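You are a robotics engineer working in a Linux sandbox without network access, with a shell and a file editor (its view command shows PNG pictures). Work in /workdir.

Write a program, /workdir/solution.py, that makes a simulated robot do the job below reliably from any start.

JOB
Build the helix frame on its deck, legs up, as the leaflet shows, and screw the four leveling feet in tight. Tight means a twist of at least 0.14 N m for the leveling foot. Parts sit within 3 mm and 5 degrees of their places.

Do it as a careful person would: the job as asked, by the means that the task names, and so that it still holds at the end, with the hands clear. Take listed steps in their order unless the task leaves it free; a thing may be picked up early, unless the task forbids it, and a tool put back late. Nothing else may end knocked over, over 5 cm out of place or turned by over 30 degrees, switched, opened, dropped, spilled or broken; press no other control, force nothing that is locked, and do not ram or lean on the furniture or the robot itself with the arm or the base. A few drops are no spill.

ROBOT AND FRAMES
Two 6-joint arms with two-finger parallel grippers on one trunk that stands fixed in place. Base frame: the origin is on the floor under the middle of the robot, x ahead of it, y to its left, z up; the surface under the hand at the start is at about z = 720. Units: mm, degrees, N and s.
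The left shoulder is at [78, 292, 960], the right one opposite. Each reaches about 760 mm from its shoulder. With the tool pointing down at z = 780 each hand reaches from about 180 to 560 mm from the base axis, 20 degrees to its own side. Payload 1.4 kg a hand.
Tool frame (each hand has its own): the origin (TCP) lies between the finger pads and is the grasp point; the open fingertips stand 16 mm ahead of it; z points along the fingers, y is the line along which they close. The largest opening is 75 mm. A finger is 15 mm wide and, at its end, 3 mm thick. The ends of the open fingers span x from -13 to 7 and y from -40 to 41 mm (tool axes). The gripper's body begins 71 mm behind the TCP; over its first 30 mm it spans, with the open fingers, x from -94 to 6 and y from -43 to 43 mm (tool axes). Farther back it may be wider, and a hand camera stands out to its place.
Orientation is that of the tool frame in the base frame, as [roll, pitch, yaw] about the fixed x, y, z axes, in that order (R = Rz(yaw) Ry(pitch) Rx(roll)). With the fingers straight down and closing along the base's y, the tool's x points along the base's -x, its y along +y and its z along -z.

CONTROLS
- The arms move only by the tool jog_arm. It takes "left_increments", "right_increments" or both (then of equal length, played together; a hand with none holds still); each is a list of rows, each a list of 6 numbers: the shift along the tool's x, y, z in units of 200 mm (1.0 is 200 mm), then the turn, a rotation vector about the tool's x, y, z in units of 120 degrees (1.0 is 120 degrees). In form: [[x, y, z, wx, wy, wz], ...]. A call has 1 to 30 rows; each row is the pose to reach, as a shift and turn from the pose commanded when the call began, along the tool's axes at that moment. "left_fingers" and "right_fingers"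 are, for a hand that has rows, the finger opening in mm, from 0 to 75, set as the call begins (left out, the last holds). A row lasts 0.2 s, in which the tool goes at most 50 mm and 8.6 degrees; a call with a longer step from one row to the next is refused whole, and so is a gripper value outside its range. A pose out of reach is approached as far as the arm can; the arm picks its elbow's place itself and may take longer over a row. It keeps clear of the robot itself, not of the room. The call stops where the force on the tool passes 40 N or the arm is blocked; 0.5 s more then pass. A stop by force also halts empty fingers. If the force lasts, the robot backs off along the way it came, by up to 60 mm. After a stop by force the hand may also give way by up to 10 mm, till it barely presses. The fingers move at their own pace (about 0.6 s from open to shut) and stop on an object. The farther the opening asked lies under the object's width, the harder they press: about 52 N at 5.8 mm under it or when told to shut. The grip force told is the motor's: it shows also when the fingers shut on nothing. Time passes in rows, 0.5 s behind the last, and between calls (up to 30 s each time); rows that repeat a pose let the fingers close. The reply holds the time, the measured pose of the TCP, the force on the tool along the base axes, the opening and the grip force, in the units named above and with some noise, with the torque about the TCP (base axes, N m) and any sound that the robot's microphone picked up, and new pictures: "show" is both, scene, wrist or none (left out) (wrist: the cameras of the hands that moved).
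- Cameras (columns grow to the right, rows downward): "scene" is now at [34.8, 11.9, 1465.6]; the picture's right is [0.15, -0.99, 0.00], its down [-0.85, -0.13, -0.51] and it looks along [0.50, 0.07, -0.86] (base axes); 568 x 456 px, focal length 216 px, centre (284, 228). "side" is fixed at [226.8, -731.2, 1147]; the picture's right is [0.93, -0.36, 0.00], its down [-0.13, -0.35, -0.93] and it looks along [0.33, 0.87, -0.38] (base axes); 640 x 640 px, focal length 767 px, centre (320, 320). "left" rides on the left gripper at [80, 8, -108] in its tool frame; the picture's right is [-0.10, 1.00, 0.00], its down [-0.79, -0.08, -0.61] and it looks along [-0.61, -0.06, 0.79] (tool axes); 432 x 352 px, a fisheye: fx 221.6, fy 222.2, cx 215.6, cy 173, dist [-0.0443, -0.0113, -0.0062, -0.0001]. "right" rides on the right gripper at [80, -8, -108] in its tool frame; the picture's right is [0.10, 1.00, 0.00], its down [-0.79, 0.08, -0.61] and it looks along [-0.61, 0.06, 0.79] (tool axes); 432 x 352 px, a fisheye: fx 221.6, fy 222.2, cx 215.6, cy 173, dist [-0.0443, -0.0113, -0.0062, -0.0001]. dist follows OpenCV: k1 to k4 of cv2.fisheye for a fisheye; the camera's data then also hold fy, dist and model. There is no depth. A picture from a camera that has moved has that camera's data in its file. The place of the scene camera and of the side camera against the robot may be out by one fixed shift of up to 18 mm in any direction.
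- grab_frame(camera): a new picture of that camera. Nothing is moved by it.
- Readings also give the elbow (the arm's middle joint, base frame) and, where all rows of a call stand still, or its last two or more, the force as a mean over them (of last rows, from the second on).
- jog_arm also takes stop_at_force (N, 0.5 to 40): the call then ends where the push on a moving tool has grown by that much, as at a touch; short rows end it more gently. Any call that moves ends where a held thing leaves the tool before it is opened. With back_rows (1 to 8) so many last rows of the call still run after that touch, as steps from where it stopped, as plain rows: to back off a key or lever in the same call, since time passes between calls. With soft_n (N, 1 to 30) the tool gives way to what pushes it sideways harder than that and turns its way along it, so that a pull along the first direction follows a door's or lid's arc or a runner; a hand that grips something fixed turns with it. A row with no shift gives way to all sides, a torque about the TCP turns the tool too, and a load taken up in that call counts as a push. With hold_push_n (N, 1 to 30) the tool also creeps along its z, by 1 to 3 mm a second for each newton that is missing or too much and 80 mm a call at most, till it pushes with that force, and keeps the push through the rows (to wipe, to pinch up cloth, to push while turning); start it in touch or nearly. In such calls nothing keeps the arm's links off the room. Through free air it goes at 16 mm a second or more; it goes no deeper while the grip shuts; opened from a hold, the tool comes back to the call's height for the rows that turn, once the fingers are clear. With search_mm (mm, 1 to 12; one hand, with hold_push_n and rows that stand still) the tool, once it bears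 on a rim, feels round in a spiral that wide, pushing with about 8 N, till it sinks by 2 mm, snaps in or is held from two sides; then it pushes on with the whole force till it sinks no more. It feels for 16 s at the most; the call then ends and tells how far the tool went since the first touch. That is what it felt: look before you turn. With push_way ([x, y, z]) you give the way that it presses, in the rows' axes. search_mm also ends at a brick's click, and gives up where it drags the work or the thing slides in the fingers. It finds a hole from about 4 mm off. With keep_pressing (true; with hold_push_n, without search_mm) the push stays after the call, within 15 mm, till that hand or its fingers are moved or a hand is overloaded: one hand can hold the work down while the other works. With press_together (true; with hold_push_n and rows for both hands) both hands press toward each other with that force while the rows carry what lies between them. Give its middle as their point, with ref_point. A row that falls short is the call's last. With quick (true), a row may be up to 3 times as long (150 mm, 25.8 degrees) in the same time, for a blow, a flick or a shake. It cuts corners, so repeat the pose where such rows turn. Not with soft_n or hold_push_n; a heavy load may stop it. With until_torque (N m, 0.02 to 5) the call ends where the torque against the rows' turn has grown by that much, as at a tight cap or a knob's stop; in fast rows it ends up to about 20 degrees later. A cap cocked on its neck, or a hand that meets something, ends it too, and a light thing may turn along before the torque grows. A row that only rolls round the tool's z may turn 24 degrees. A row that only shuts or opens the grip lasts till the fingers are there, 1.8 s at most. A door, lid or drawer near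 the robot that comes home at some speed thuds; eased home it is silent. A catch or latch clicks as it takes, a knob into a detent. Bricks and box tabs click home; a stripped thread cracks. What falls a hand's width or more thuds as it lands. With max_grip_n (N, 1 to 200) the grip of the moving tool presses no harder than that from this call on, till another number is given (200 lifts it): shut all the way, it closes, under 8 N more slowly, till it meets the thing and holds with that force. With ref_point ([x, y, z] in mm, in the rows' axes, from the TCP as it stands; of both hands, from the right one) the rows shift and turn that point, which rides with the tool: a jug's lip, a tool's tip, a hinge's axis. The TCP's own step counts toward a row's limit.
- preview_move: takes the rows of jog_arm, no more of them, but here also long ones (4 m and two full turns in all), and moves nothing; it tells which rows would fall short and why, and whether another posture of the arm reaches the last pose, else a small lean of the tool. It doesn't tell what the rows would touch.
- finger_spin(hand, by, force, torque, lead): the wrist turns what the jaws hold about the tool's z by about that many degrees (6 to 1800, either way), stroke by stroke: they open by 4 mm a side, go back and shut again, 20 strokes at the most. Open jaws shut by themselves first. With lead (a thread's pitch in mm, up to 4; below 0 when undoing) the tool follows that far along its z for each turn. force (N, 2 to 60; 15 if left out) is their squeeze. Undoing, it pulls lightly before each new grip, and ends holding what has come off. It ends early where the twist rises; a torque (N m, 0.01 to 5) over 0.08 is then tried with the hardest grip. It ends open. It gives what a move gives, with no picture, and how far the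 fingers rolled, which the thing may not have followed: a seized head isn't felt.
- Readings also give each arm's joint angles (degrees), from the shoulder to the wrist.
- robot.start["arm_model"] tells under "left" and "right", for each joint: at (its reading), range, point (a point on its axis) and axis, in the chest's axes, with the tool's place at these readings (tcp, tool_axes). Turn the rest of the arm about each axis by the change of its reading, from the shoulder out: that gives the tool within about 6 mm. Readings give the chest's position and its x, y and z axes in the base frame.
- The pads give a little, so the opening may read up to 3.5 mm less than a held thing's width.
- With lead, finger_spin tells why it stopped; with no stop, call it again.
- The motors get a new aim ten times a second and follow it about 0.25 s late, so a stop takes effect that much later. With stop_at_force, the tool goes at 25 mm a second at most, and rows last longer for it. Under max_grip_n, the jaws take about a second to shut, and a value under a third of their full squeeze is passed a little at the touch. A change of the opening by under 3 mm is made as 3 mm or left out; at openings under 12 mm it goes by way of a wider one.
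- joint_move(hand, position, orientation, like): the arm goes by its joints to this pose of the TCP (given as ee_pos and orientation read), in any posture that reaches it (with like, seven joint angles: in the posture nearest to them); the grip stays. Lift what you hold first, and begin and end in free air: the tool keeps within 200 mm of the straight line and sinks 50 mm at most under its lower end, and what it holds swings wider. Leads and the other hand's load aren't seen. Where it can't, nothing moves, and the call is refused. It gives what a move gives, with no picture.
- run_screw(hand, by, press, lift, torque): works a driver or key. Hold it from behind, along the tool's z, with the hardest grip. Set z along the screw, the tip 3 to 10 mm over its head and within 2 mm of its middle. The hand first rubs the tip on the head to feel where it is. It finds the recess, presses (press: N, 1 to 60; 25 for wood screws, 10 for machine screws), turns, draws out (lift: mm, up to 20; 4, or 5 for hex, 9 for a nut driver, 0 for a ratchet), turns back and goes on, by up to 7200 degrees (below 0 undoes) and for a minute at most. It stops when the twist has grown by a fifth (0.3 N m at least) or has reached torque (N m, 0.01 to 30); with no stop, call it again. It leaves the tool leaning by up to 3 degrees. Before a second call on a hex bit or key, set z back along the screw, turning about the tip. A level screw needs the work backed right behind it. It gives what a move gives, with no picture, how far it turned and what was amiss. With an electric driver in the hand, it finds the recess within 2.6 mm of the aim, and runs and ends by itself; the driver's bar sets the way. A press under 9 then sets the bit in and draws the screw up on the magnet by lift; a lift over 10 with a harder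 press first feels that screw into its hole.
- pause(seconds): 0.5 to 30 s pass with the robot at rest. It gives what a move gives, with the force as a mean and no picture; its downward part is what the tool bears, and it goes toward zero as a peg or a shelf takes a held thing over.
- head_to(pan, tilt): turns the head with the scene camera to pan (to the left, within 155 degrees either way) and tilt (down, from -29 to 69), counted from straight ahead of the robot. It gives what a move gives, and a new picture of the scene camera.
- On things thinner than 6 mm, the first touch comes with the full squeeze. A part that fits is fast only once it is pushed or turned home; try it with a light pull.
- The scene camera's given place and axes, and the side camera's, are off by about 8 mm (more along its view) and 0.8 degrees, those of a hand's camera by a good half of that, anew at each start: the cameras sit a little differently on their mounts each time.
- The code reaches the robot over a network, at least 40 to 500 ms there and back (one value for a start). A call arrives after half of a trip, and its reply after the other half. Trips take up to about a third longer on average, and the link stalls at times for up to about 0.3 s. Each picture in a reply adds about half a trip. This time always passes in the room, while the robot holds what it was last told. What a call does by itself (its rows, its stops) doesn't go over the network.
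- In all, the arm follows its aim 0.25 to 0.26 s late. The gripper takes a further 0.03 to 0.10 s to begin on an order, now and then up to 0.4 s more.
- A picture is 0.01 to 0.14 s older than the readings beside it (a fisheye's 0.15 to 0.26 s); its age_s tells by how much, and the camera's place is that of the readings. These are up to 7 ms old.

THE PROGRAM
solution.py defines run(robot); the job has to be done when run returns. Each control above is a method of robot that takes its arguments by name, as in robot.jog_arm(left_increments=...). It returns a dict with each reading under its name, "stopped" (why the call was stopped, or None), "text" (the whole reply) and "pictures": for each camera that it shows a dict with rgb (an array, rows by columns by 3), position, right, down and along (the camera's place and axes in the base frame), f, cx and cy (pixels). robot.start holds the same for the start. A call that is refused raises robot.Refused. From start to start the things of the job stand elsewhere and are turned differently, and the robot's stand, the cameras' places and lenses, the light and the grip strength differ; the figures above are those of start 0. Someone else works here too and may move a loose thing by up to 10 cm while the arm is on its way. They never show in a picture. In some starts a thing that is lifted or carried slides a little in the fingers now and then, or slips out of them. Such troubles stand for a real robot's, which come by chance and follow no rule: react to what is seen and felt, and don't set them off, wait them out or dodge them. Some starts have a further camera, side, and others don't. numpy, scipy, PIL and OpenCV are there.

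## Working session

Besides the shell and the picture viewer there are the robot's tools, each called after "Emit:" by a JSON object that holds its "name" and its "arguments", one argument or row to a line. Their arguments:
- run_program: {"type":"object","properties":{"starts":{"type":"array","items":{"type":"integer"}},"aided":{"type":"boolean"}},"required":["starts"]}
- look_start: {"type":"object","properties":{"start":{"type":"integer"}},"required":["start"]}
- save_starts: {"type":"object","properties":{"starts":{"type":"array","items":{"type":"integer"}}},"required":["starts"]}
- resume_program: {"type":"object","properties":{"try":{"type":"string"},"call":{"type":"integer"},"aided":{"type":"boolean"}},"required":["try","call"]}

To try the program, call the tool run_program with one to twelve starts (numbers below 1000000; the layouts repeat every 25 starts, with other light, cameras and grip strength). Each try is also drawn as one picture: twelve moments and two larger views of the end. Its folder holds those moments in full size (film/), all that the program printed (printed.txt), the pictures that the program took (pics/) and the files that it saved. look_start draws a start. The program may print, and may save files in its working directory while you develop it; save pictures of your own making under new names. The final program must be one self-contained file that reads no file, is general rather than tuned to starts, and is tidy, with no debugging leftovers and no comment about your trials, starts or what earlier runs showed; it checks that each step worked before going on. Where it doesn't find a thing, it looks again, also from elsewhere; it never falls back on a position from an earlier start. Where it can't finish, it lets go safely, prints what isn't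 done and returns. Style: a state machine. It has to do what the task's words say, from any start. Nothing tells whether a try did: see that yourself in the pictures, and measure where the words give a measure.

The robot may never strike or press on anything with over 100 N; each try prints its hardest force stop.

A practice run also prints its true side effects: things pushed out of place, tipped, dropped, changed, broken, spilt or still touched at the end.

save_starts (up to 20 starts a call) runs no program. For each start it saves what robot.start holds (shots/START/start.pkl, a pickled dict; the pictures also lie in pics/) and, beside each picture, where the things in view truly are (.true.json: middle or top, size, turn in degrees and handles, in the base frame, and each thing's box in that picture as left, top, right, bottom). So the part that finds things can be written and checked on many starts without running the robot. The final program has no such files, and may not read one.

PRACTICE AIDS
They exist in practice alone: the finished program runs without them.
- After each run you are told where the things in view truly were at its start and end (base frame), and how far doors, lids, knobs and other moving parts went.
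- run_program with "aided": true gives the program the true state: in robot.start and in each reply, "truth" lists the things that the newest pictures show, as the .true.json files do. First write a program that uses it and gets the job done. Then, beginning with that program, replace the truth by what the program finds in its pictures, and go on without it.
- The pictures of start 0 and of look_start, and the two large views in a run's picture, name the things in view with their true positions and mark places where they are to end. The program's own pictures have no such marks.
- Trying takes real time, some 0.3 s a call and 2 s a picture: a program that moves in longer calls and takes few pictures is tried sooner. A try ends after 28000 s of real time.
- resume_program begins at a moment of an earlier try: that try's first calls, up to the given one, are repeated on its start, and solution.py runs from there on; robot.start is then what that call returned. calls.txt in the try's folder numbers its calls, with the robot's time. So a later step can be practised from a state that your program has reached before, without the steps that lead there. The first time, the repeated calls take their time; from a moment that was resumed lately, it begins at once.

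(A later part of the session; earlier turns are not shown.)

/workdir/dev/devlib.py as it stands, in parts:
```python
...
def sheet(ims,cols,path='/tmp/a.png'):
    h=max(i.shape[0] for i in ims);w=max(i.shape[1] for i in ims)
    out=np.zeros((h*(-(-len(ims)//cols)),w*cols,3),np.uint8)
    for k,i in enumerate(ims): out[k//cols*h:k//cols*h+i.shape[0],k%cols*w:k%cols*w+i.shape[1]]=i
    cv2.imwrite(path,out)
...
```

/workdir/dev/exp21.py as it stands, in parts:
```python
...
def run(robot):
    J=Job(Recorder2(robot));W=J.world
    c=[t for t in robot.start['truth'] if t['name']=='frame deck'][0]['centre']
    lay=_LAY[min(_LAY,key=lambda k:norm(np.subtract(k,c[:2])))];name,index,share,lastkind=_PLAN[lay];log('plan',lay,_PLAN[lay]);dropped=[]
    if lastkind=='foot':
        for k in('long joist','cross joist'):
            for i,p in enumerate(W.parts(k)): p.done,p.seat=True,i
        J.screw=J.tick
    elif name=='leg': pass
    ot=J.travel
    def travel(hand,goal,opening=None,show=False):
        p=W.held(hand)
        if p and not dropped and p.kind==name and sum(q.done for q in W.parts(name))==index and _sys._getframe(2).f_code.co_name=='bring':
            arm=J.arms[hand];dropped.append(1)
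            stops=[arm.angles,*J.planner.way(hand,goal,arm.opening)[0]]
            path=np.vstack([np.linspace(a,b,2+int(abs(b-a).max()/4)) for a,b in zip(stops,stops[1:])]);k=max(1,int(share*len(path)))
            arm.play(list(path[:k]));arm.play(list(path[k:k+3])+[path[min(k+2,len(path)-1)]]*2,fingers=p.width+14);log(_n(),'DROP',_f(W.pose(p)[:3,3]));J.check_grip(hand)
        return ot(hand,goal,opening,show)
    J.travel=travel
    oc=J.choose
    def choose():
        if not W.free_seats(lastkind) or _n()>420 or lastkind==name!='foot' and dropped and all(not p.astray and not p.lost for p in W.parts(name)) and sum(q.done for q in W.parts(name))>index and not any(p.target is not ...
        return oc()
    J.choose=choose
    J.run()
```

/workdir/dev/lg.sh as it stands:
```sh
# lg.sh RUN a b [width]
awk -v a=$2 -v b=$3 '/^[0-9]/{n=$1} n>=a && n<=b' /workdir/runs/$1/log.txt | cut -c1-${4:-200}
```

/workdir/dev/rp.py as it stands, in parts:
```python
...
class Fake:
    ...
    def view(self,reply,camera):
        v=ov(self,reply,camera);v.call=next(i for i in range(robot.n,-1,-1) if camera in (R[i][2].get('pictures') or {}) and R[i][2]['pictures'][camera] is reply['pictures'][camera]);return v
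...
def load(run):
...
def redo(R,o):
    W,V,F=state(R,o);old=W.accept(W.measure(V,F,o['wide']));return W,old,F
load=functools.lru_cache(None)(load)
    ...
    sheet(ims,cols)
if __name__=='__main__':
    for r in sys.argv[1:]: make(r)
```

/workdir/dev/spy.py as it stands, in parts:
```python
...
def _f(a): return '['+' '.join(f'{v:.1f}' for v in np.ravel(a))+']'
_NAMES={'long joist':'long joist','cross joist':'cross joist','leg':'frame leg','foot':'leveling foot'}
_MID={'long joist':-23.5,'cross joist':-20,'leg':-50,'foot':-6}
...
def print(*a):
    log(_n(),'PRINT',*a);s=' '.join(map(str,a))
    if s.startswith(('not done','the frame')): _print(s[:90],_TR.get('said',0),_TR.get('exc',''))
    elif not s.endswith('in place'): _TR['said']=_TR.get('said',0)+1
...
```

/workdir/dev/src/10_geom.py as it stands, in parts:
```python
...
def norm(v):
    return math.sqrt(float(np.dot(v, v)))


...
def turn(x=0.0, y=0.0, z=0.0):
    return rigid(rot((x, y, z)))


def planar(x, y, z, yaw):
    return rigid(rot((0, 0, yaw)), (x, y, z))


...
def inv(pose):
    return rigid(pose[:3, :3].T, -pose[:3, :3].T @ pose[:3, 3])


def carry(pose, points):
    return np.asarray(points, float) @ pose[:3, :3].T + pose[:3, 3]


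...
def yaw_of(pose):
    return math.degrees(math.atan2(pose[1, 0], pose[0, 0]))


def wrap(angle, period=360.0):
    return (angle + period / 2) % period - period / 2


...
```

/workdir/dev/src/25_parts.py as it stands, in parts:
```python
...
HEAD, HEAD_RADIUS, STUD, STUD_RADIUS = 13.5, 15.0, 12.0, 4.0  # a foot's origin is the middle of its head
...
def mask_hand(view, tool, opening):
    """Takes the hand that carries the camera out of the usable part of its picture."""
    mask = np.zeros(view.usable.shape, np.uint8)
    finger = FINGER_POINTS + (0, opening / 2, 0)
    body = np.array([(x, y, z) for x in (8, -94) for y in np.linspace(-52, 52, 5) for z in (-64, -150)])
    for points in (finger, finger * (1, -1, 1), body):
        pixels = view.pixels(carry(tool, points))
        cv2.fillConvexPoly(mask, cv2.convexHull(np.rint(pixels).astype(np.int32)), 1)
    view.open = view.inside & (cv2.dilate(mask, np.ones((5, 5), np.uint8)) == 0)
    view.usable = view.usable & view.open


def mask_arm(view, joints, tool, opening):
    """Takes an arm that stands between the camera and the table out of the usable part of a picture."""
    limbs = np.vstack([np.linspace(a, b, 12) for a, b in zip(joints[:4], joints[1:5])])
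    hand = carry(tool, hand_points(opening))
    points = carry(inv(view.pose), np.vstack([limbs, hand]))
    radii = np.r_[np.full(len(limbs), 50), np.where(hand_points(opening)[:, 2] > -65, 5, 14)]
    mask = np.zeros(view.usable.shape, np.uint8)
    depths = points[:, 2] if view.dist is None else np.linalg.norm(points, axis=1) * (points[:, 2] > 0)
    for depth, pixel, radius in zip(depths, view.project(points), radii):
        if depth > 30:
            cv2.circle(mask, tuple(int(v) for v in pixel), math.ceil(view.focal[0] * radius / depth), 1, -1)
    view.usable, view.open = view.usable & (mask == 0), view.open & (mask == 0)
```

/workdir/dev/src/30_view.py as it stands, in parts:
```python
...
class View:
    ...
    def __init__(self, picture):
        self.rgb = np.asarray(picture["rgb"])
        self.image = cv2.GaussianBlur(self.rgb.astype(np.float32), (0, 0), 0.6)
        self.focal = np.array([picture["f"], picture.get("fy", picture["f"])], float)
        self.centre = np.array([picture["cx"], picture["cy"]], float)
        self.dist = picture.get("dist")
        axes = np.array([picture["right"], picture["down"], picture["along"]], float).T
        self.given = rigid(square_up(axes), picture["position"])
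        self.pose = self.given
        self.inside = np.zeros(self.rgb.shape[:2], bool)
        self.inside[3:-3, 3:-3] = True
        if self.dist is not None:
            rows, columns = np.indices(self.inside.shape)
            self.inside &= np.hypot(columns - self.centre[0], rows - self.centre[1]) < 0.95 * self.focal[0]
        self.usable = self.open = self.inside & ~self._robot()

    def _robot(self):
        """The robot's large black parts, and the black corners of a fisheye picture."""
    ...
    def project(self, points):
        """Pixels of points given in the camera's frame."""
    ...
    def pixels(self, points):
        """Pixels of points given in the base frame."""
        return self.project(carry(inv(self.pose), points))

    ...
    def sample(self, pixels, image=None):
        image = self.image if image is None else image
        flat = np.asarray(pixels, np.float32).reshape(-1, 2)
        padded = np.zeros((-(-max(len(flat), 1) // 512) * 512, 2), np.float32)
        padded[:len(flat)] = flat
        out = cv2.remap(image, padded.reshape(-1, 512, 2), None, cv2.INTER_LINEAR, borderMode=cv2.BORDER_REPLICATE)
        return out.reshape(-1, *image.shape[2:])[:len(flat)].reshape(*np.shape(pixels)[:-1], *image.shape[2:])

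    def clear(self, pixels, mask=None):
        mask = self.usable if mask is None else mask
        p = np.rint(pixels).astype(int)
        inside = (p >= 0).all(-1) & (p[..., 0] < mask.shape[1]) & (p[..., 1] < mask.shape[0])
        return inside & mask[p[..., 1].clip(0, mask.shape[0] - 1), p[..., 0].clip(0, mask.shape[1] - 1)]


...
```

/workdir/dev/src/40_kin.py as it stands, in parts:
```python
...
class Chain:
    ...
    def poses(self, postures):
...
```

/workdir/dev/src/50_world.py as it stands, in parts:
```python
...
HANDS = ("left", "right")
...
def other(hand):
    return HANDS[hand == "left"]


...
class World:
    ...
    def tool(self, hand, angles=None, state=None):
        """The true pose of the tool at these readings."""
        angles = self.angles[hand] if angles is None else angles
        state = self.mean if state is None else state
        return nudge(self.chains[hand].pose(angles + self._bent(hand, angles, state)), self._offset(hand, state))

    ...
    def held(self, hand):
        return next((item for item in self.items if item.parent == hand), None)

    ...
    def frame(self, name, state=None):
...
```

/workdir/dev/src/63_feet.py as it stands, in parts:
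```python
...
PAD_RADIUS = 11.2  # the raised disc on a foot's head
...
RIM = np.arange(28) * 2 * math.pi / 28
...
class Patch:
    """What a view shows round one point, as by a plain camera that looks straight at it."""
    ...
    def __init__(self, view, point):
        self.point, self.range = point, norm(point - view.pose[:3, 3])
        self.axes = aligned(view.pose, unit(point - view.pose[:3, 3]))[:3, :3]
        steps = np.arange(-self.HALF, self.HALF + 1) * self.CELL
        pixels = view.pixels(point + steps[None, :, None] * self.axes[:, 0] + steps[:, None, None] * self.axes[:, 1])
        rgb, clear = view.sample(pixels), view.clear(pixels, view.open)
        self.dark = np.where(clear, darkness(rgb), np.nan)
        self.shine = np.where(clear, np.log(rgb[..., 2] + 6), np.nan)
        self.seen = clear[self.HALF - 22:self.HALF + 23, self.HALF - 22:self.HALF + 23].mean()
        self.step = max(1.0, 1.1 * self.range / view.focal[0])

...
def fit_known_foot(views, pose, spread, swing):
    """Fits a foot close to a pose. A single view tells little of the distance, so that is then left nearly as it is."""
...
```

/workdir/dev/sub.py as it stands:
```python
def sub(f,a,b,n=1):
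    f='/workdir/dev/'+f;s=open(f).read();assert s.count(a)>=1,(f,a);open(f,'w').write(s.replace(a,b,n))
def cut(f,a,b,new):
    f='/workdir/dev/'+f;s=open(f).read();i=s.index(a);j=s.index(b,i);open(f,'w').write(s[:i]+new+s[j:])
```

View /tmp/a.png

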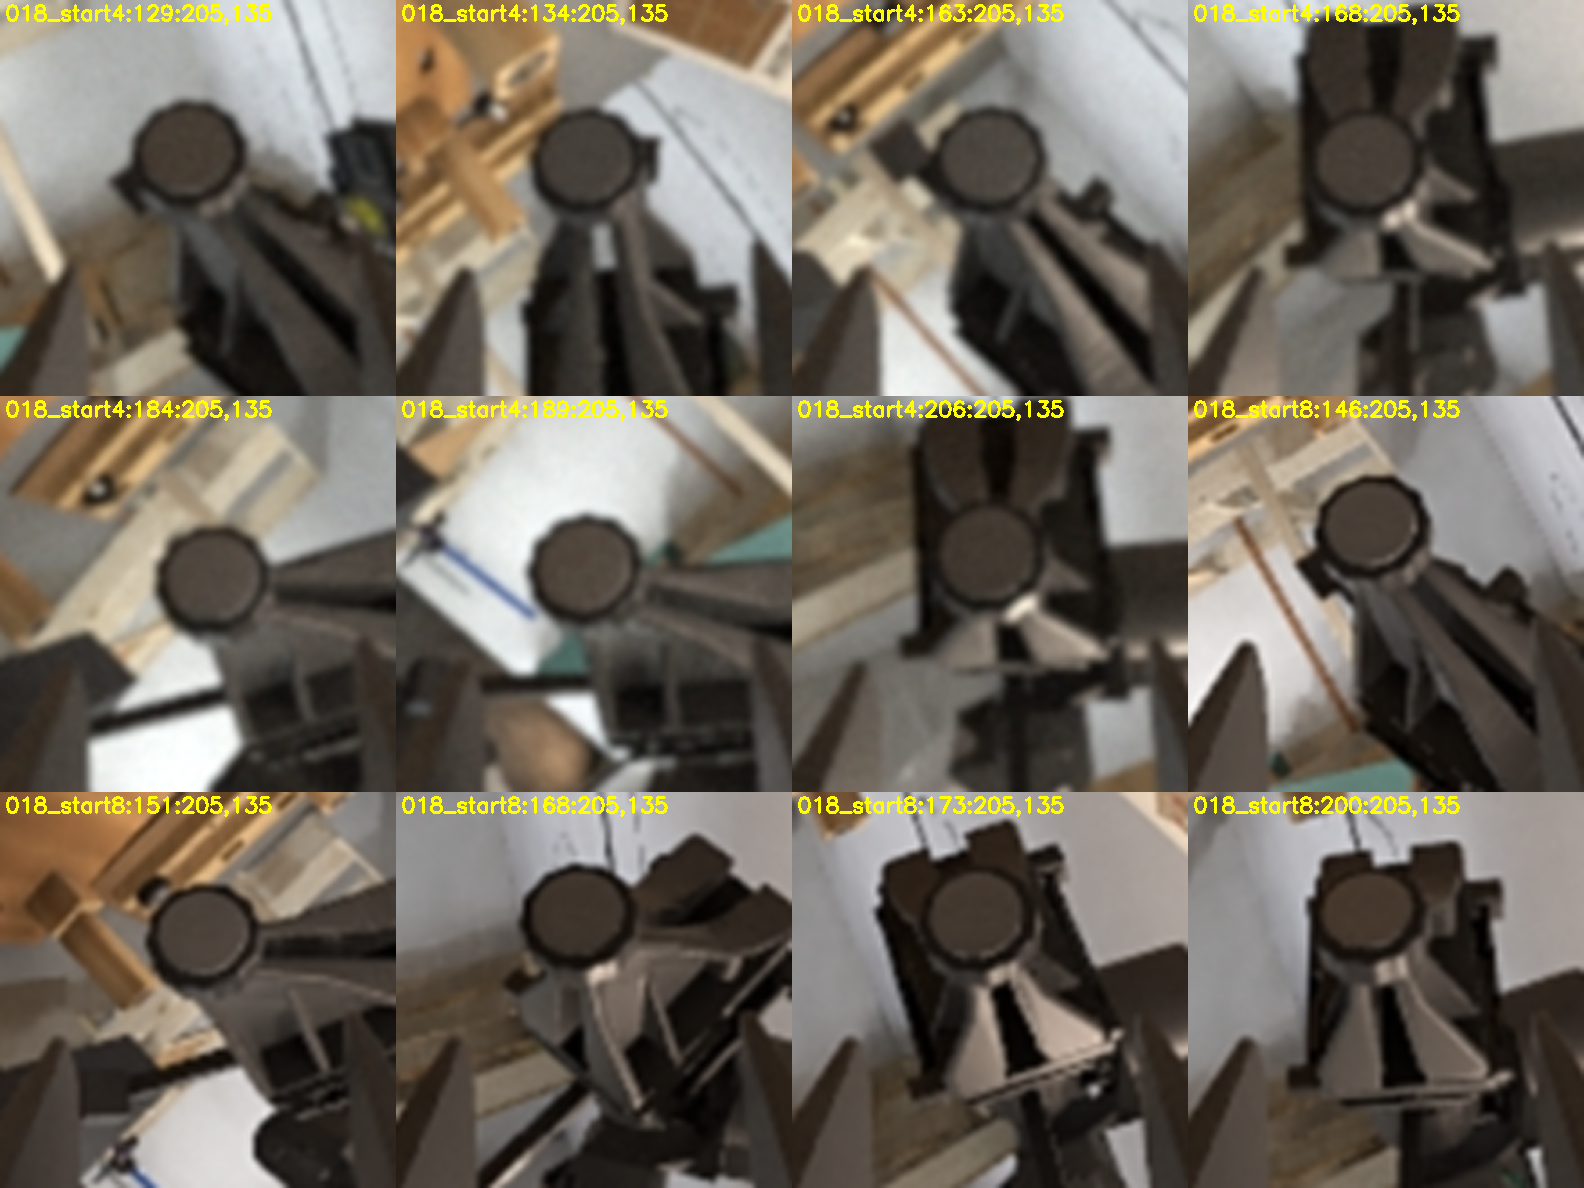

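```bash
cd /workdir/dev; cat > e1.py <<'E'
from sub import *
sub('src/25_parts.py','''    view.open = view.inside & (cv2.dilate(mask, np.ones((5, 5), np.uint8)) == 0)
    view.usable = view.usable & view.open
''','''    view.bar(np.where(cv2.dilate(mask, np.ones((5, 5), np.uint8)), 0, np.inf))
''')
cut('src/25_parts.py','    mask = np.zeros(view.usable.shape, np.uint8)\n    depths','XXXX' if 0 else '    view.usable, view.open = view.usable & (mask == 0)','''    ranges, nearest = np.linalg.norm(points, axis=1), np.full(view.usable.shape, np.inf, np.float32)
    depths = points[:, 2] if view.dist is None else ranges * (points[:, 2] > 0)
    for far, depth, pixel, radius in sorted(zip(ranges, depths, view.project(points), radii), key=lambda ball: -ball[0]):
        if depth > 30:
            cv2.circle(nearest, tuple(int(v) for v in pixel), math.ceil(view.focal[0] * radius / depth), float(far - radius), -1)
''')
sub('src/25_parts.py','    view.usable, view.open = view.usable & (mask == 0), view.open & (mask == 0)','    view.bar(nearest)')
sub('src/30_view.py','''        self.usable = self.open = self.inside & ~self._robot()
''','''        self.depth = np.where(self.inside, np.inf, 0)  # how far each pixel sees before the robot is in the way
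        self.open, self.usable = self.inside, self.inside & ~self._robot()

    def bar(self, depth):
        self.depth = np.minimum(self.depth, depth)
        self.open = self.depth == np.inf
        self.usable = self.usable & self.open
''')
sub('src/63_feet.py','view.sample(pixels), view.clear(pixels, view.open)\n        self.dark','view.sample(pixels), view.clear(pixels, view.depth > self.range)\n        self.dark')
E
python3 e1.py; sed -n 118,145p src/25_parts.py; grep -n "\.open" src/*.py | cut -c1-150
cat > h1.py <<'E'
from rp import *
ims=[]
for run,ns in (('018_start4',(129,134,163,168,184,189,206)),('018_start8',(146,151,168,173,200))):
    R,O=load(run)
    for n in ns:
        o=[o for o in O if o['n']==n][-1];W,old,F=redo(R,o);V=old.views
        foot=W.held(other(V[0].camera));P=W.pose(foot)
        out=[]
        for sp,sw in ((1,2.5),(4,12)):
            p,s=fit_known_foot(V,P,sp,sw);out.append((p,s))
        T=W.tool(V[0].camera)
        print(run,n,'seen %.2f'%Patch(V[0],P[:3,3]).seen,*['| %.2f %s ax %.0f'%(s,(inv(T)@p)[:3,3]-(inv(T)@P)[:3,3],np.degrees(np.arccos(p[:3,2]@P[:3,2]))) for p,s in out if p is not None])
        v=V[0];sc=4;im=cv2.resize(v.rgb[:,:,::-1],None,fx=sc,fy=sc,interpolation=cv2.INTER_CUBIC).copy()
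        m=cv2.resize((v.depth<norm(P[:3,3]-v.pose[:3,3])).astype(np.uint8),None,fx=sc,fy=sc,interpolation=cv2.INTER_NEAREST)>0;im[m,0]=200
        for pose,col in ((P,(0,0,255)),(out[0][0],(0,255,255)),(out[1][0],(0,255,0))):
            if pose is None: continue
            for r,z in ((PAD_RADIUS,HEAD/2),):
                for q in v.pixels(carry(pose,np.c_[r*np.cos(RIM),r*np.sin(RIM),0*RIM+z])): cv2.circle(im,tuple(int(a) for a in (q+.5)*sc),1,col,-1)
        c=v.pixels(P[:3,3])*sc;ims.append(cv2.getRectSubPix(im,(300,300),(float(c[0]),float(c[1]))))
sheet(ims,4)
E
python3 h1.py
```

```text
def mask_hand(view, tool, opening):
    """Takes the hand that carries the camera out of the usable part of its picture."""
    mask = np.zeros(view.usable.shape, np.uint8)
    finger = FINGER_POINTS + (0, opening / 2, 0)
    body = np.array([(x, y, z) for x in (8, -94) for y in np.linspace(-52, 52, 5) for z in (-64, -150)])
    for points in (finger, finger * (1, -1, 1), body):
        pixels = view.pixels(carry(tool, points))
        cv2.fillConvexPoly(mask, cv2.convexHull(np.rint(pixels).astype(np.int32)), 1)
    view.bar(np.where(cv2.dilate(mask, np.ones((5, 5), np.uint8)), 0, np.inf))


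def mask_arm(view, joints, tool, opening):
    """Takes an arm that stands between the camera and the table out of the usable part of a picture."""
    limbs = np.vstack([np.linspace(a, b, 12) for a, b in zip(joints[:4], joints[1:5])])
    hand = carry(tool, hand_points(opening))
    points = carry(inv(view.pose), np.vstack([limbs, hand]))
    radii = np.r_[np.full(len(limbs), 50), np.where(hand_points(opening)[:, 2] > -65, 5, 14)]
    ranges, nearest = np.linalg.norm(points, axis=1), np.full(view.usable.shape, np.inf, np.float32)
    depths = points[:, 2] if view.dist is None else ranges * (points[:, 2] > 0)
    for far, depth, pixel, radius in sorted(zip(ranges, depths, view.project(points), radii), key=lambda ball: -ball[0]):
        if depth > 30:
            cv2.circle(nearest, tuple(int(v) for v in pixel), math.ceil(view.focal[0] * radius / depth), float(far - radius), -1)
    view.bar(nearest)
src/30_view.py:21:        self.open, self.usable = self.inside, self.inside & ~self._robot()
src/30_view.py:25:        self.open = self.depth == np.inf
src/30_view.py:26:        self.usable = self.usable & self.open
src/50_world.py:45:        self.angles, self.openings, self.items, self.stops = {}, {}, [], 0
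src/50_world.py:62:            self.angles[hand], self.openings[hand] = angles, reply[hand + "_opening"]
src/50_world.py:171:                mask_hand(view, self.tool(hand), self.openings[hand])
src/50_world.py:173:                mask_arm(view, self.joints(hand), self.tool(hand), self.openings[hand])
src/50_world.py:200:        if view.camera in HANDS and not self.held(view.camera) and self.openings[view.camera] > 15:
src/50_world.py:201:            cast += [(Item("finger", finger, view.camera, shift(y=side * self.openings[view.camera] / 2)), finger, 0.3)
src/60_arm.py:28:        return self.world.openings[self.hand]
src/63_feet.py:116:    views = [view for view in views if view.clear(view.pixels(centre), view.open) and relief.shows(view.pose[:3, 3], centre)]
src/63_feet.py:142:        dark, clear = darkness(view.sample(pixels)), view.clear(pixels, view.open)
src/64_wood.py:10:        known = np.zeros(view.open.shape, np.uint8)
src/64_wood.py:17:        view.usable = view.open & ~ndimage.binary_dilation(known, iterations=2) & (np.linalg.norm(spots - view.pose[:3, 3], axis=-1)
src/64_wood.py:18:        for count, mask in zip(counts[view.camera], (view.open & ndimage.binary_erosion(known, iterations=2), view.usable)):
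src/65_plan.py:9:        self.grasps, self.costs, self.widths, self.openings = (np.array(column) for column in zip(*grasps))
src/65_plan.py:139:        return self.ease(hand, pose @ kind.grasps, kind.openings, relief, kind.lift) - kind.costs
src/65_plan.py:226:            own = np.vstack([hand_points(kind.openings[getter]), hand_points(kind.widths[getter]), sight])
src/70_screw.py:19:        return abs(self.arm.opening - 2 * HEAD_RADIUS + 1.5) < 3.5 and not self.arm.reply["stopped"]
src/90_job.py:70:        stops = [stop + arm.droop for stop in self.planner.way(hand, goal, opening or arm.opening)[0]]
src/90_job.py:93:        if not (-3.5 < arm.opening - kind.widths[grasp] < 2.5 if kind.widths[grasp] else arm.opening > 5):
src/90_job.py:98:        part.seat, part.width, part.failures = None, arm.opening, collections.Counter()
src/90_job.py:103:        if part and abs(self.arms[hand].opening - part.width) > 3.5:
src/90_job.py:251:            seen = view.clear(view.pixels(spots), view.open) & relief.shows(eye, spots) & (np.linalg.norm(spots - eye, axis=1) < 380
src/90_job.py:369:        if abs(arm.opening - JOIST_WIDTH) < 3:
src/90_job.py:423:        self.approach(arm.hand, shift(z=kind.lift) @ planned, kind.openings[route.grasp])
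src/90_job.py:430:            arm.grip(kind.openings[route.grasp])
src/90_job.py:477:        planned, opening = goal(0), kind.openings[grasp] + 6
src/90_job.py:488:        giver.grip(giver.opening + PARTING + 1)
src/90_job.py:671:                arm.slide(shift(z=50) @ arm.tool, fingers=None if self.world.held(hand) else max(arm.opening, 30))
018_start4 129 seen 1.00 | 0.75 [-1.76 -0.39 -0.66] ax 4 | 0.80 [-2.73 -1.13  0.41] ax 10
018_start4 134 seen 1.00 | 1.00 [-1.24  0.09 -0.6 ] ax 4 | 1.05 [-2.18  0.61 -0.25] ax 9
018_start4 163 seen 1.00 | 1.05 [ 0.44 -3.16  0.01] ax 2 | 1.05 [ 0.61 -3.16 -0.3 ] ax 5
018_start4 168 seen 1.00 | 0.74 [ 0.61 -3.5   0.09] ax 3 | 0.91 [-1.25 -4.15 -0.65] ax 16
018_start4 184 seen 1.00 | 1.05 [ 0.53 -1.55  0.22] ax 4 | 1.06 [ 0.66 -1.85  0.19] ax 4
018_start4 189 seen 1.00 | 0.84 [-0.56 -0.27 -0.17] ax 2 | 0.88 [-1.44  0.61  0.64] ax 12
018_start4 206 seen 1.00 | 0.62 [-1.63 -3.03 -0.78] ax 3 | 0.88 [-0.27 -4.41 -1.3 ] ax 25
018_start8 146 seen 0.92 | 1.06 [-1.58  1.06 -0.55] ax 2 | 1.06 [-1.72  0.79 -1.71] ax 6
018_start8 151 seen 1.00 | 1.13 [0.37 1.32 0.3 ] ax 1 | 1.15 [0.26 2.22 0.43] ax 7
018_start8 168 seen 1.00 | 1.00 [ 0.13 -0.6   0.03] ax 1 | 0.98 [ 0.1  -0.53  0.63] ax 1
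018_start8 173 seen 1.00 | 0.55 [-0.1  -1.15 -0.15] ax 4 | 0.95 [ 2.42 -1.36  3.67] ax 24
018_start8 200 seen 0.81 | 0.83 [-1.97 -1.39 -0.85] ax 2 | 0.93 [-2.04 -2.3  -0.13] ax 19
```

View /tmp/a.png

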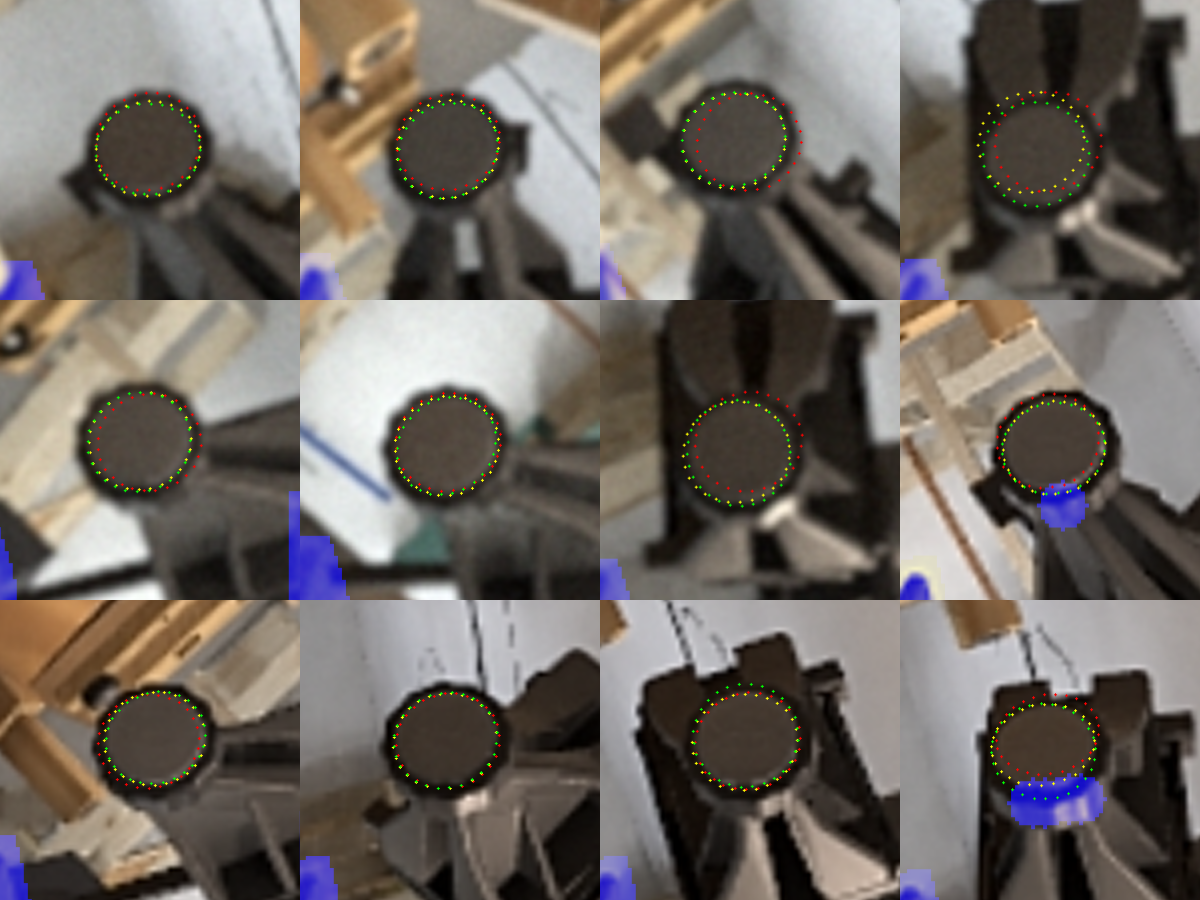

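```bash
cd /workdir/dev; sh lg.sh 018_start4 207 242 190 | grep -v "== choose\|misfit"
```

```text
207 PRINT the other hand doesn't see the foot where it should be
207 == carry_on t=658 cpu=80 tries=13.0 foot right seat 2 stop 2 passed True score -7.7
207 == hand_over t=658 cpu=80 tries=13.0 
207   meeting ('[0.3 0.9 -0.2 309.0 50.5 915.6]', np.int64(1060), np.float64(30.0), '[-0.0 -0.7 -0.7]')
211 look l   ok 0.84/379 inn [1.1 0.0 0.6 0.1 0.1 0.1] | leg 0.75/55 d[-0.1 -0.1 -0.0 0.0 0.0 -0.1] T est-true [-0.6 -1.1 1.3] z779 tilt 0/1
    fit_known 1 (1.0, 2.5) 0.82 [0.3 0.9 -0.3 317.9 74.2 907.5]
    fit_known 1 (4.0, 12.0) 0.95 [0.2 1.0 -0.1 315.9 72.9 907.8]
211   moved foot [-4.6 -1.8 -0.1 6.4 -0.6 6.3] T est-true [-0.8 0.4 2.6] z906 tilt 104/98
212 look l   ok 0.87/399 inn [-0.1 0.6 0.0 0.0 0.1 -0.1] | leg 0.80/58 d[-0.1 -0.2 -0.0 0.0 0.0 -0.1] T est-true [-0.7 -1.0 1.2] z779 tilt 0/1
    fit_known 1 (1.0, 2.5) 1.06 [0.2 1.0 -0.1 316.6 74.0 908.1]
    fit_known 1 (4.0, 12.0) 1.03 [0.2 1.0 -0.0 315.9 73.6 907.6]
212   moved foot [0.6 1.0 0.1 0.1 0.1 1.1] T est-true [-0.1 1.5 1.9] z907 tilt 103/98
214   clasp True 28.1 err [0.8 1.0 0.6 -0.0 0.2 0.1]
217 == carry_on t=694 cpu=81 tries=13.25 foot left seat 2 stop 2 passed False score 19.0
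217 == bring t=694 cpu=81 tries=13.25 
219 look r  W ok 0.70/303 inn [-0.8 -1.3 -0.1 -0.4 0.4 -0.2]
220 look l +  ok 0.71/238 inn [-0.9 -0.4 1.2 -0.3 0.1 -0.2] | leg 0.64/130 d[-0.1 0.4 -0.1 -0.0 -0.1 -0.4] T est-true [-0.3 -1.0 1.2] z779 tilt 0/1
    fit_known 2 (1.0, 2.5) 0.47 [0.0 -0.1 1.0 466.1 35.6 887.4]
    fit_known 2 (4.0, 12.0) 0.61 [0.2 0.0 1.0 463.4 32.8 888.3]
220   moved foot [-1.3 -3.4 -1.7 -1.6 12.2 -0.2] T est-true [-3.9 -3.7 1.4] z881 tilt 6/12
220 PRINT the foot has slid in the fingers
220 == carry_on t=703 cpu=82 tries=14.5 foot left seat 2 stop 2 passed False score 17.0
220 == bring t=703 cpu=82 tries=14.5 
223 look r  W ok 0.67/271 inn [-1.0 -1.0 -0.8 -0.4 0.5 0.3]
224 look l +  ok 0.72/202 inn [-0.4 0.5 1.5 -0.1 -0.1 -0.2] | leg 0.49/98 d[-0.2 0.4 -0.2 -0.0 -0.1 0.1] T est-true [0.2 -1.0 1.0] z779 tilt 0/1
    fit_known 2 (1.0, 2.5) 0.49 [-0.0 -0.0 1.0 463.0 36.0 887.0]
    fit_known 2 (4.0, 12.0) 0.57 [-0.1 -0.1 1.0 460.0 32.2 886.3]
224   moved foot [-3.0 -4.5 -1.4 7.4 -8.0 0.1] T est-true [-6.5 -5.5 -0.6] z881 tilt 10/11
224 PRINT the foot has slid in the fingers
224 == carry_on t=712 cpu=83 tries=15.75 foot left seat 2 stop 2 passed False score 19.2
224 == bring t=712 cpu=83 tries=15.75 
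227 look r  W ok 0.71/252 inn [-0.7 -0.5 -0.0 -0.3 0.3 -0.0]
228 look l +  ok 0.67/253 inn [0.1 -0.4 0.5 -0.1 0.3 -0.1] | leg 0.43/79 d[-0.1 0.0 -0.0 -0.1 0.1 0.4] T est-true [0.2 -0.7 1.0] z779 tilt 0/0
    fit_known 2 (1.0, 2.5) 0.53 [0.0 -0.0 1.0 463.1 36.6 887.7]
    fit_known 2 (4.0, 12.0) 0.57 [0.0 -0.1 1.0 461.6 39.4 886.8]
228   moved foot [-3.8 3.1 -0.3 7.8 1.1 -0.0] T est-true [-1.6 -4.7 0.8] z880 tilt 3/7
228 PRINT the foot has slid in the fingers
228 == carry_on t=724 cpu=84 tries=17.0 foot left seat 2 stop 2 passed False score 19.0
228 == bring t=724 cpu=84 tries=17.0 
231 look r  W ok 0.82/299 inn [-0.6 -0.6 0.5 -0.3 0.3 0.0]
232 look l +  ok 0.70/201 inn [-1.2 0.1 -0.4 -0.0 0.2 -0.1] | leg 0.56/103 d[-0.2 0.3 -0.0 -0.1 -0.2 0.3] T est-true [0.5 -0.7 0.9] z779 tilt 0/0
    fit_known 2 (1.0, 2.5) 0.66 [0.0 0.0 1.0 463.1 36.0 878.4]
    fit_known 2 (4.0, 12.0) 0.65 [0.0 0.1 1.0 464.4 37.0 878.2]
232   moved foot [0.1 0.1 -0.1 -1.6 2.0 0.0] T est-true [-2.2 -4.4 0.5] z872 tilt 8/3
232 == seat t=734 cpu=85 tries=17.0 
234 look l +  ok 0.77/250 inn [0.4 0.4 -0.9 0.1 -0.1 -0.1] | leg 0.82/94 d[0.6 0.1 -0.1 -0.1 0.1 0.1] T est-true [0.4 -1.2 0.8] z779 tilt 0/0
    fit_known 2 (1.0, 2.5) 0.67 [-0.0 -0.0 1.0 465.3 38.5 857.0]
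234   moved foot [1.5 0.7 0.3 1.9 -0.1 -0.0] T est-true [-2.9 -3.4 0.0] z851 tilt 8/2
240 look l +  ok 0.75/246 inn [0.0 0.3 0.1 -0.1 -0.1 -0.1] | leg 0.53/42 d[0.3 0.4 -0.0 0.1 -0.0 1.0] T est-true [-2.2 -0.6 0.8] z779 tilt 3/0
    fit_known 2 (1.0, 2.5) 0.85 [-0.1 0.0 1.0 466.7 36.8 845.2]
    fit_known 2 (4.0, 12.0) 0.93 [-0.1 0.1 1.0 467.6 37.2 845.2]
240   moved foot [2.2 1.1 0.5 -1.0 -2.0 0.0] T est-true [-1.3 -2.6 1.2] z838 tilt 11/4
241 PRINT the foot didn't go home
241 == give_up t=755 cpu=86 tries=18.0 
241 == lay_down t=755 cpu=86 tries=18.0 
```

```bash
cd /workdir/dev; cat > h2.py <<'E'
"""python3 h2.py RUN calls : foot fits with overlays in each view"""
from rp import *
def truth_pose(R,W,n,foot):
    tr=None;dk=None
    for i in range(n,0,-1):
        if R[i][2].get('truth') and R[i][2].get('pictures'):
            t=R[i][2]['truth']
            dk=dk or next((x for x in t if x['name']=='frame deck'),None)
            tr=tr or [x for x in t if x['name']=='leveling foot']
            if dk and tr: break
    D=planar(*dk['centre'][:2],720,dk['yaw']);E=W.frame('deck')
    if abs(wrap(yaw_of(D)-yaw_of(E)))>90: D=D@turn(z=180)
    c=carry(D@inv(E)@W.pose(foot),(0,0,-6));t=min(tr,key=lambda t:norm(c-t['centre']))
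    return carry(E@inv(D),np.array(t['centre'],float)),t
def draw(v,poses,sc=4,size=320):
    im=cv2.resize(v.rgb[:,:,::-1],None,fx=sc,fy=sc,interpolation=cv2.INTER_CUBIC).copy();im=np.clip(255*(im/255.)**.7,0,255).astype(np.uint8);P=poses[0][0]
    m=cv2.resize((v.depth<norm(P[:3,3]-v.pose[:3,3])).astype(np.uint8),None,fx=sc,fy=sc,interpolation=cv2.INTER_NEAREST)>0;im[m,0]=np.minimum(im[m,0],175)+60
    for pose,col in poses:
        if pose is None: continue
        for r,z in ((PAD_RADIUS,HEAD/2),(STUD_RADIUS,-HEAD/2-STUD)):
            for q in v.pixels(carry(pose,np.c_[r*np.cos(RIM),r*np.sin(RIM),0*RIM+z]))[::1 if r>5 else 3]: cv2.circle(im,tuple(int(a) for a in (q+.5)*sc),1,col,-1)
    c=v.pixels(P[:3,3])*sc;return cv2.getRectSubPix(im,(size,size),(float(c[0]),float(c[1])))
if __name__=='__main__':
  ims=[]
  for x in sys.argv[1:]:
    if 'start' in x: run=x;R,O=load(run);continue
    n=int(x)
    o=[o for o in O if o['n']==n][-1];W,old,F=redo(R,o);V=old.views
    foot=next(i for i in W.items if i.kind=='foot' and i.parent in HANDS);P=W.pose(foot)
    out=[fit_known_foot(V,P,sp,sw) for sp,sw in ((1,2.5),(4,12))];c,t=truth_pose(R,W,n,foot)
    print(run,n,'seen',[round(Patch(v,P[:3,3]).seen,2) for v in V],'tilt',t['tilt'],'prior',carry(P,(0,0,-6))-c,*['| %.2f %s ax %.0f'%(s,carry(p,(0,0,-6))-c,np.degrees(np.arccos(p[2,2]))) for p,s in out if p is not None])
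    for v in V: ims.append(draw(v,[(P,(0,0,255)),(out[0][0],(0,255,255)),(out[1][0],(0,255,0))]));cv2.putText(ims[-1],x+v.camera[0],(5,20),0,.7,(0,255,255),2)
  sheet(ims,4)
E
python3 h2.py 018_start4 220 224 228 232 234 240 018_start8 260 283
```

```text
018_start4 220 seen [np.float64(0.76), np.float64(0.12)] tilt 6 prior [-1.29 -0.16  2.92] | 0.87 [-3.   -4.02  2.83] ax 5 | 1.11 [-1.17 -4.69  3.35] ax 17
018_start4 224 seen [np.float64(0.8), np.float64(0.14)] tilt 10 prior [-4.27 -1.83  0.65] | 0.59 [-4.92 -1.49  0.14] ax 2 | 0.82 [-1.65 -4.6   3.27] ax 27
018_start4 228 seen [np.float64(0.69), np.float64(0.19)] tilt 3 prior [ 2.37 -8.61  1.02] | 0.49 [ 1.11 -7.69  1.85] ax 2 | 0.82 [ 1.78 -3.39  3.17] ax 19
018_start4 232 seen [np.float64(0.75), np.float64(0.14)] tilt 8 prior [-2.09 -4.35  0.54] | 0.73 [-2.26 -4.3   0.3 ] ax 0 | 0.96 [3.75 4.37 4.41] ax 27
018_start4 234 seen [np.float64(0.76), np.float64(0.13)] tilt 8 prior [-4.35 -4.33 -0.27] | 0.74 [-4.35 -5.2  -0.85] ax 2 | 0.78 [-2.38 -5.55 -0.3 ] ax 11
018_start4 240 seen [np.float64(0.78), np.float64(0.18)] tilt 11 prior [-3.69 -3.63  0.7 ] | 1.05 [-3.95 -3.02  0.52] ax 3 | 1.04 [-1.63 -3.04  0.83] ax 5
018_start8 260 seen [np.float64(0.76)] tilt 1 prior [ 0.73  1.17 -1.44] | 1.04 [ 0.31  1.23 -1.44] ax 1 | 1.19 [ 1.41  3.08 -2.22] ax 12
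018_start8 283 seen [np.float64(0.79), np.float64(0.57)] tilt 10 prior [-0.22 -1.49 -2.84] | 0.71 [-0.8  -0.87 -2.67] ax 2 | 0.79 [-1.23 -1.14 -3.2 ] ax 11
```

View /tmp/a.png

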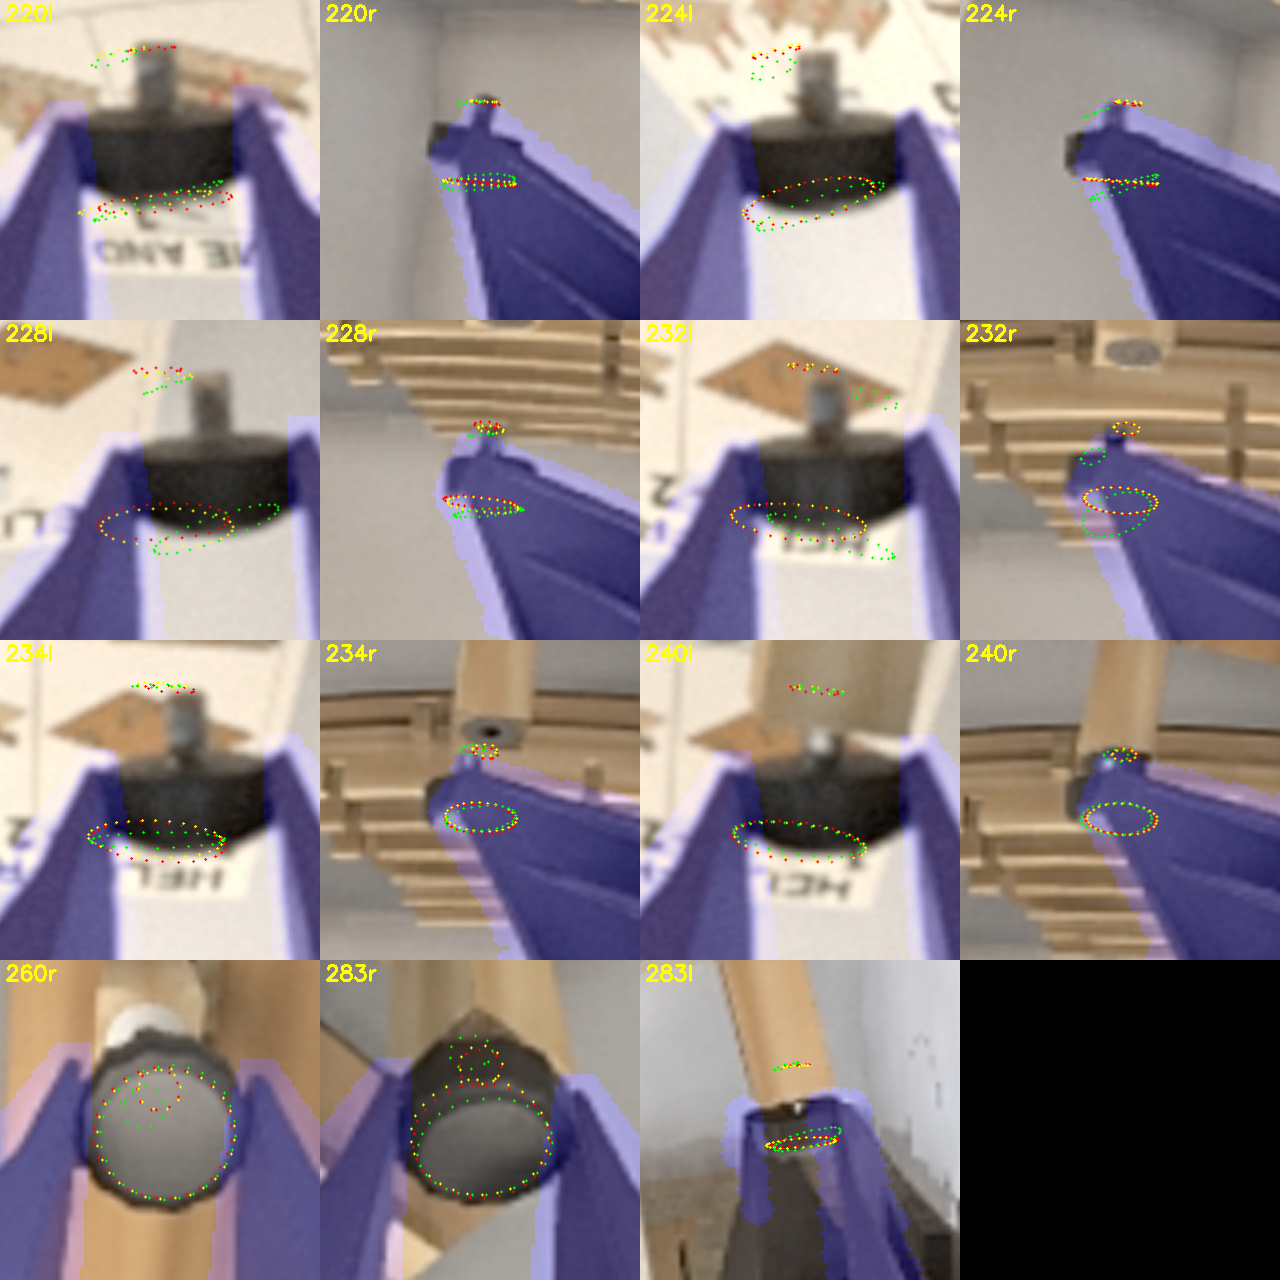

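```bash
cd /workdir/dev; ls; head -c 1500 t15.py; grep -n "HEAD\b\|STUD\b\|HEAD_RADIUS =\|THREAD =" src/25_parts.py | head
```

```text
aims.py
build.py
cam0.py
camdata.pkl
devlib.py
dims.py
e1.py
e2.py
e3.py
e4.py
e5.py
e6.py
exp1.py
exp2.py
exp20.py
exp21.py
exp3.py
exp4.py
exp5.py
exp6.py
exp7.py
exp8.py
exp9.py
expbase.py
fb.pkl
fb.py
fb2.py
fb2_0.pkl
fb2_1.pkl
fb3.py
feet_fit.pkl
h1.py
h2.py
hb.pkl
hb.py
hb2.py
kin.py
kin0.py
lg.sh
mk.sh
mock.py
mounts.pkl
pc.py
pv.py
rec.py
replay.py
rp.py
spy.py
src
src_016
sub.py
t1.py
t10.py
t11.py
t12.py
t13.py
t14.py
t15.py
t16.py
t17.py
t18.py
t19.py
t2.py
t20.py
t21.py
t22.py
t23.py
t24.py
t25.py
t26.py
t27.py
t28.py
t29.py
t3.py
t30.py
t31.py
t32.py
t4.py
t5.py
t6.py
t7.py
t8.py
t9.py
tf.py
v1.py
w1.py
from devlib import *
import time
EDGE=[266,334,190,326,214,298,210,270,190,246,202,206,250,246,274,326,242,270,206,246,358,182,262,218,274]
def truth_frames(s):
    T=things(s);t=[t for t in T if t['name']=='frame deck'][0];D=planar(*t['centre'][:2],720,t['yaw'])
    J=np.array(sorted([t['centre'] for t in T if 'joist' in t['name'] and 'rack' not in t['name']],key=lambda c:c[1]));d=J[-1]-J[0]
    JR=planar(*J.mean(0)[:2],720,np.degrees(np.arctan2(-d[0],d[1])))
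    L=np.array(sorted([t['centre'] for t in T if t['name']=='frame leg']));d=L[-1]-L[0]
    LR=planar(*L.mean(0)[:2],720,np.degrees(np.arctan2(d[1],d[0])))@shift(0,50)
    return D,JR,LR
def true_feet(s):
    LR=truth_frames(s)[2];out=[];fit=pickle.load(open('/workdir/dev/feet_fit.pkl','rb'))
    for k,t in enumerate(t for t in things(s) if 'foot' in t['name']):
        y=carry(inv(LR),t['centre'])[1];d=fit[s,k][:3,2]*(1,1,0) if (s,k) in fit else np.array([.2,1 if y>50 else -1,0])
        a=np.radians(t['tilt']);out.append(aligned(shift(*t['centre']),LR[:3,:3]@(unit(d)*np.sin(a)+EZ*np.cos(a)))@shift(z=6))
    return out
def setup(s,dx=0,dy=0):
    W=World(pickle.load(open(f'/workdir/shots/{s}/start.pkl','rb')));D,JR,LR=truth_frames(s)
    W.place('deck',shift(dx,dy)@D);W.place('joist rack',JR);W.place('leg rack',LR)
    W.items=[Item('deck',DECK,'deck',np.eye(4)),Item('rack',JOIST_RACK,'joist rack',np.eye(4)),Item('rack',LEG_RACK,'leg rack',np.eye(4))]
    W.items+=[Item(k,KINDS[k].shape,'joist rack',b) for k,b in JOIST11:HEAD, HEAD_RADIUS, STUD, STUD_RADIUS = 13.5, 15.0, 12.0, 4.0  # a foot's origin is the middle of its head
12:THREAD = 5.0  # how high a foot stands over its seat before it is turned
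54:FOOT = Shape([box(span(0, a), span(0, b), span(0, HEAD)) for a, b in ((30, 12), (23, 23), (12, 30))]
55:             + [box(span(0, 2 * STUD_RADIUS), span(0, 2 * STUD_RADIUS), (-HEAD / 2 - STUD, 0))],
```

```bash
cd /workdir/dev; cat hb.py | cut -c1-250; echo; cat hb2.py | cut -c1-250; echo; cat fb3.py | cut -c1-250
```

```text
"""benchmark of held feet (own camera)"""
from rp import *
from fb import true_at
out=[]
for d in sorted(glob.glob('/workdir/runs/016_start*')):
    R,O=load(d);last=-9
    for o in O:
        h=o['views'][0][0]
        if h in HANDS and any(k=='foot' and p==h for k,p,*_ in o['items']) and o['n']>last+0 and len(o['views'])==1:
            W,fit,F=redo(R,o);foot=W.held(h);c=o['views'][0][1];T=true_at(R,c,c,W)
            if not T or not fit.sound: continue
            t=min(T,key=lambda t:norm(t[0]-W.pose(foot)[:3,3]));last=o['n'];v=fit.views[0]
            if norm(t[0]-W.pose(foot)[:3,3])<16: out.append(dict(run=d[-2:],n=c,view=v,pose=W.pose(foot),tool=W.tool(h),true=t,opening=W.openings[h]))
    load.cache_clear()
pickle.dump(out,open('hb.pkl','wb'));print(len(out),collections.Counter(o['run'] for o in out))

from devlib import *
import devlib
H=[h for h in pickle.load(open('hb.pkl','rb')) if h['opening']>20 and h['true'][1]<8]
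print(len(H))
for r,hi,lo,pad in ((15,5,-5,11.2),(14.6,5,-5,11.2),(14.6,4,-5,11.2),(14.6,3.5,-6,11.2),(15,3.5,-6,11.2),(15,3,-5,11.2),(15,3,-6.5,11.2),(15,3,-5,12)):
    devlib.HEAD_RADIUS,devlib.RIM_HIGH,devlib.RIM_LOW,devlib.PAD_RADIUS=r,hi,lo,pad;E=[]
    for h in H[::2]:
        c=h['true'][0]+6*EZ;P=shift(*c);sp=2.5*np.eye(3)
        f,s=fit_foot([h['view']],c,EZ,sp,np.radians(3*np.eye(3)),near(P,sp*3,6));sight=unit(c-h['view'].pose[:3,3]);a=h['tool'][:3,1];u=np.cross(sight,a)
        e=f[:3,3]-c;E.append([e@sight,e@a,e@u,s,np.degrees(f[:3,2]@np.cross(a,EZ))])
    E=np.array(E);print(r,hi,lo,pad,E.mean(0),E.std(0))

from fb2 import *
out=[]
for k,e in enumerate(B):
    if k%2!=int(sys.argv[1]) or not any(t[0][2]<800 for t in e['true']): continue
    V=views_of(e);relief=Relief(e['blocks']);t0=time.process_time()
    found=find_feet(V,relief,carry(e['rack'],(0,60,0)),190);got={};fl=[];acc=[]
    for P,sc in found:
        if any(norm(P[:3,3]-q)<22 for q in acc): continue
        acc.append(P[:3,3]);c=carry(P,(0,0,-6));d=[norm(c-t[0]) for t in e['true']];j=int(np.argmin(d))
        if d[j]<12: got[j]=f"{sc:.2f}({d[j]:.0f},{e['true'][j][1]}/{np.degrees(np.arccos(P[2,2].clip(-1,1))):.0f})"
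        elif sc>0.45: fl.append(f'{sc:.2f}')
    print(e['run'][-2:],e['n'],len(V),'%.0fs'%(time.process_time()-t0),' '.join(got.values()),'| false',' '.join(fl),'| missed',[(carry(inv(e['rack']),t[0]).round().tolist(),t[1]) for j,t in enumerate(e['true']) if j not in got and t[0][2]<800],flush
```

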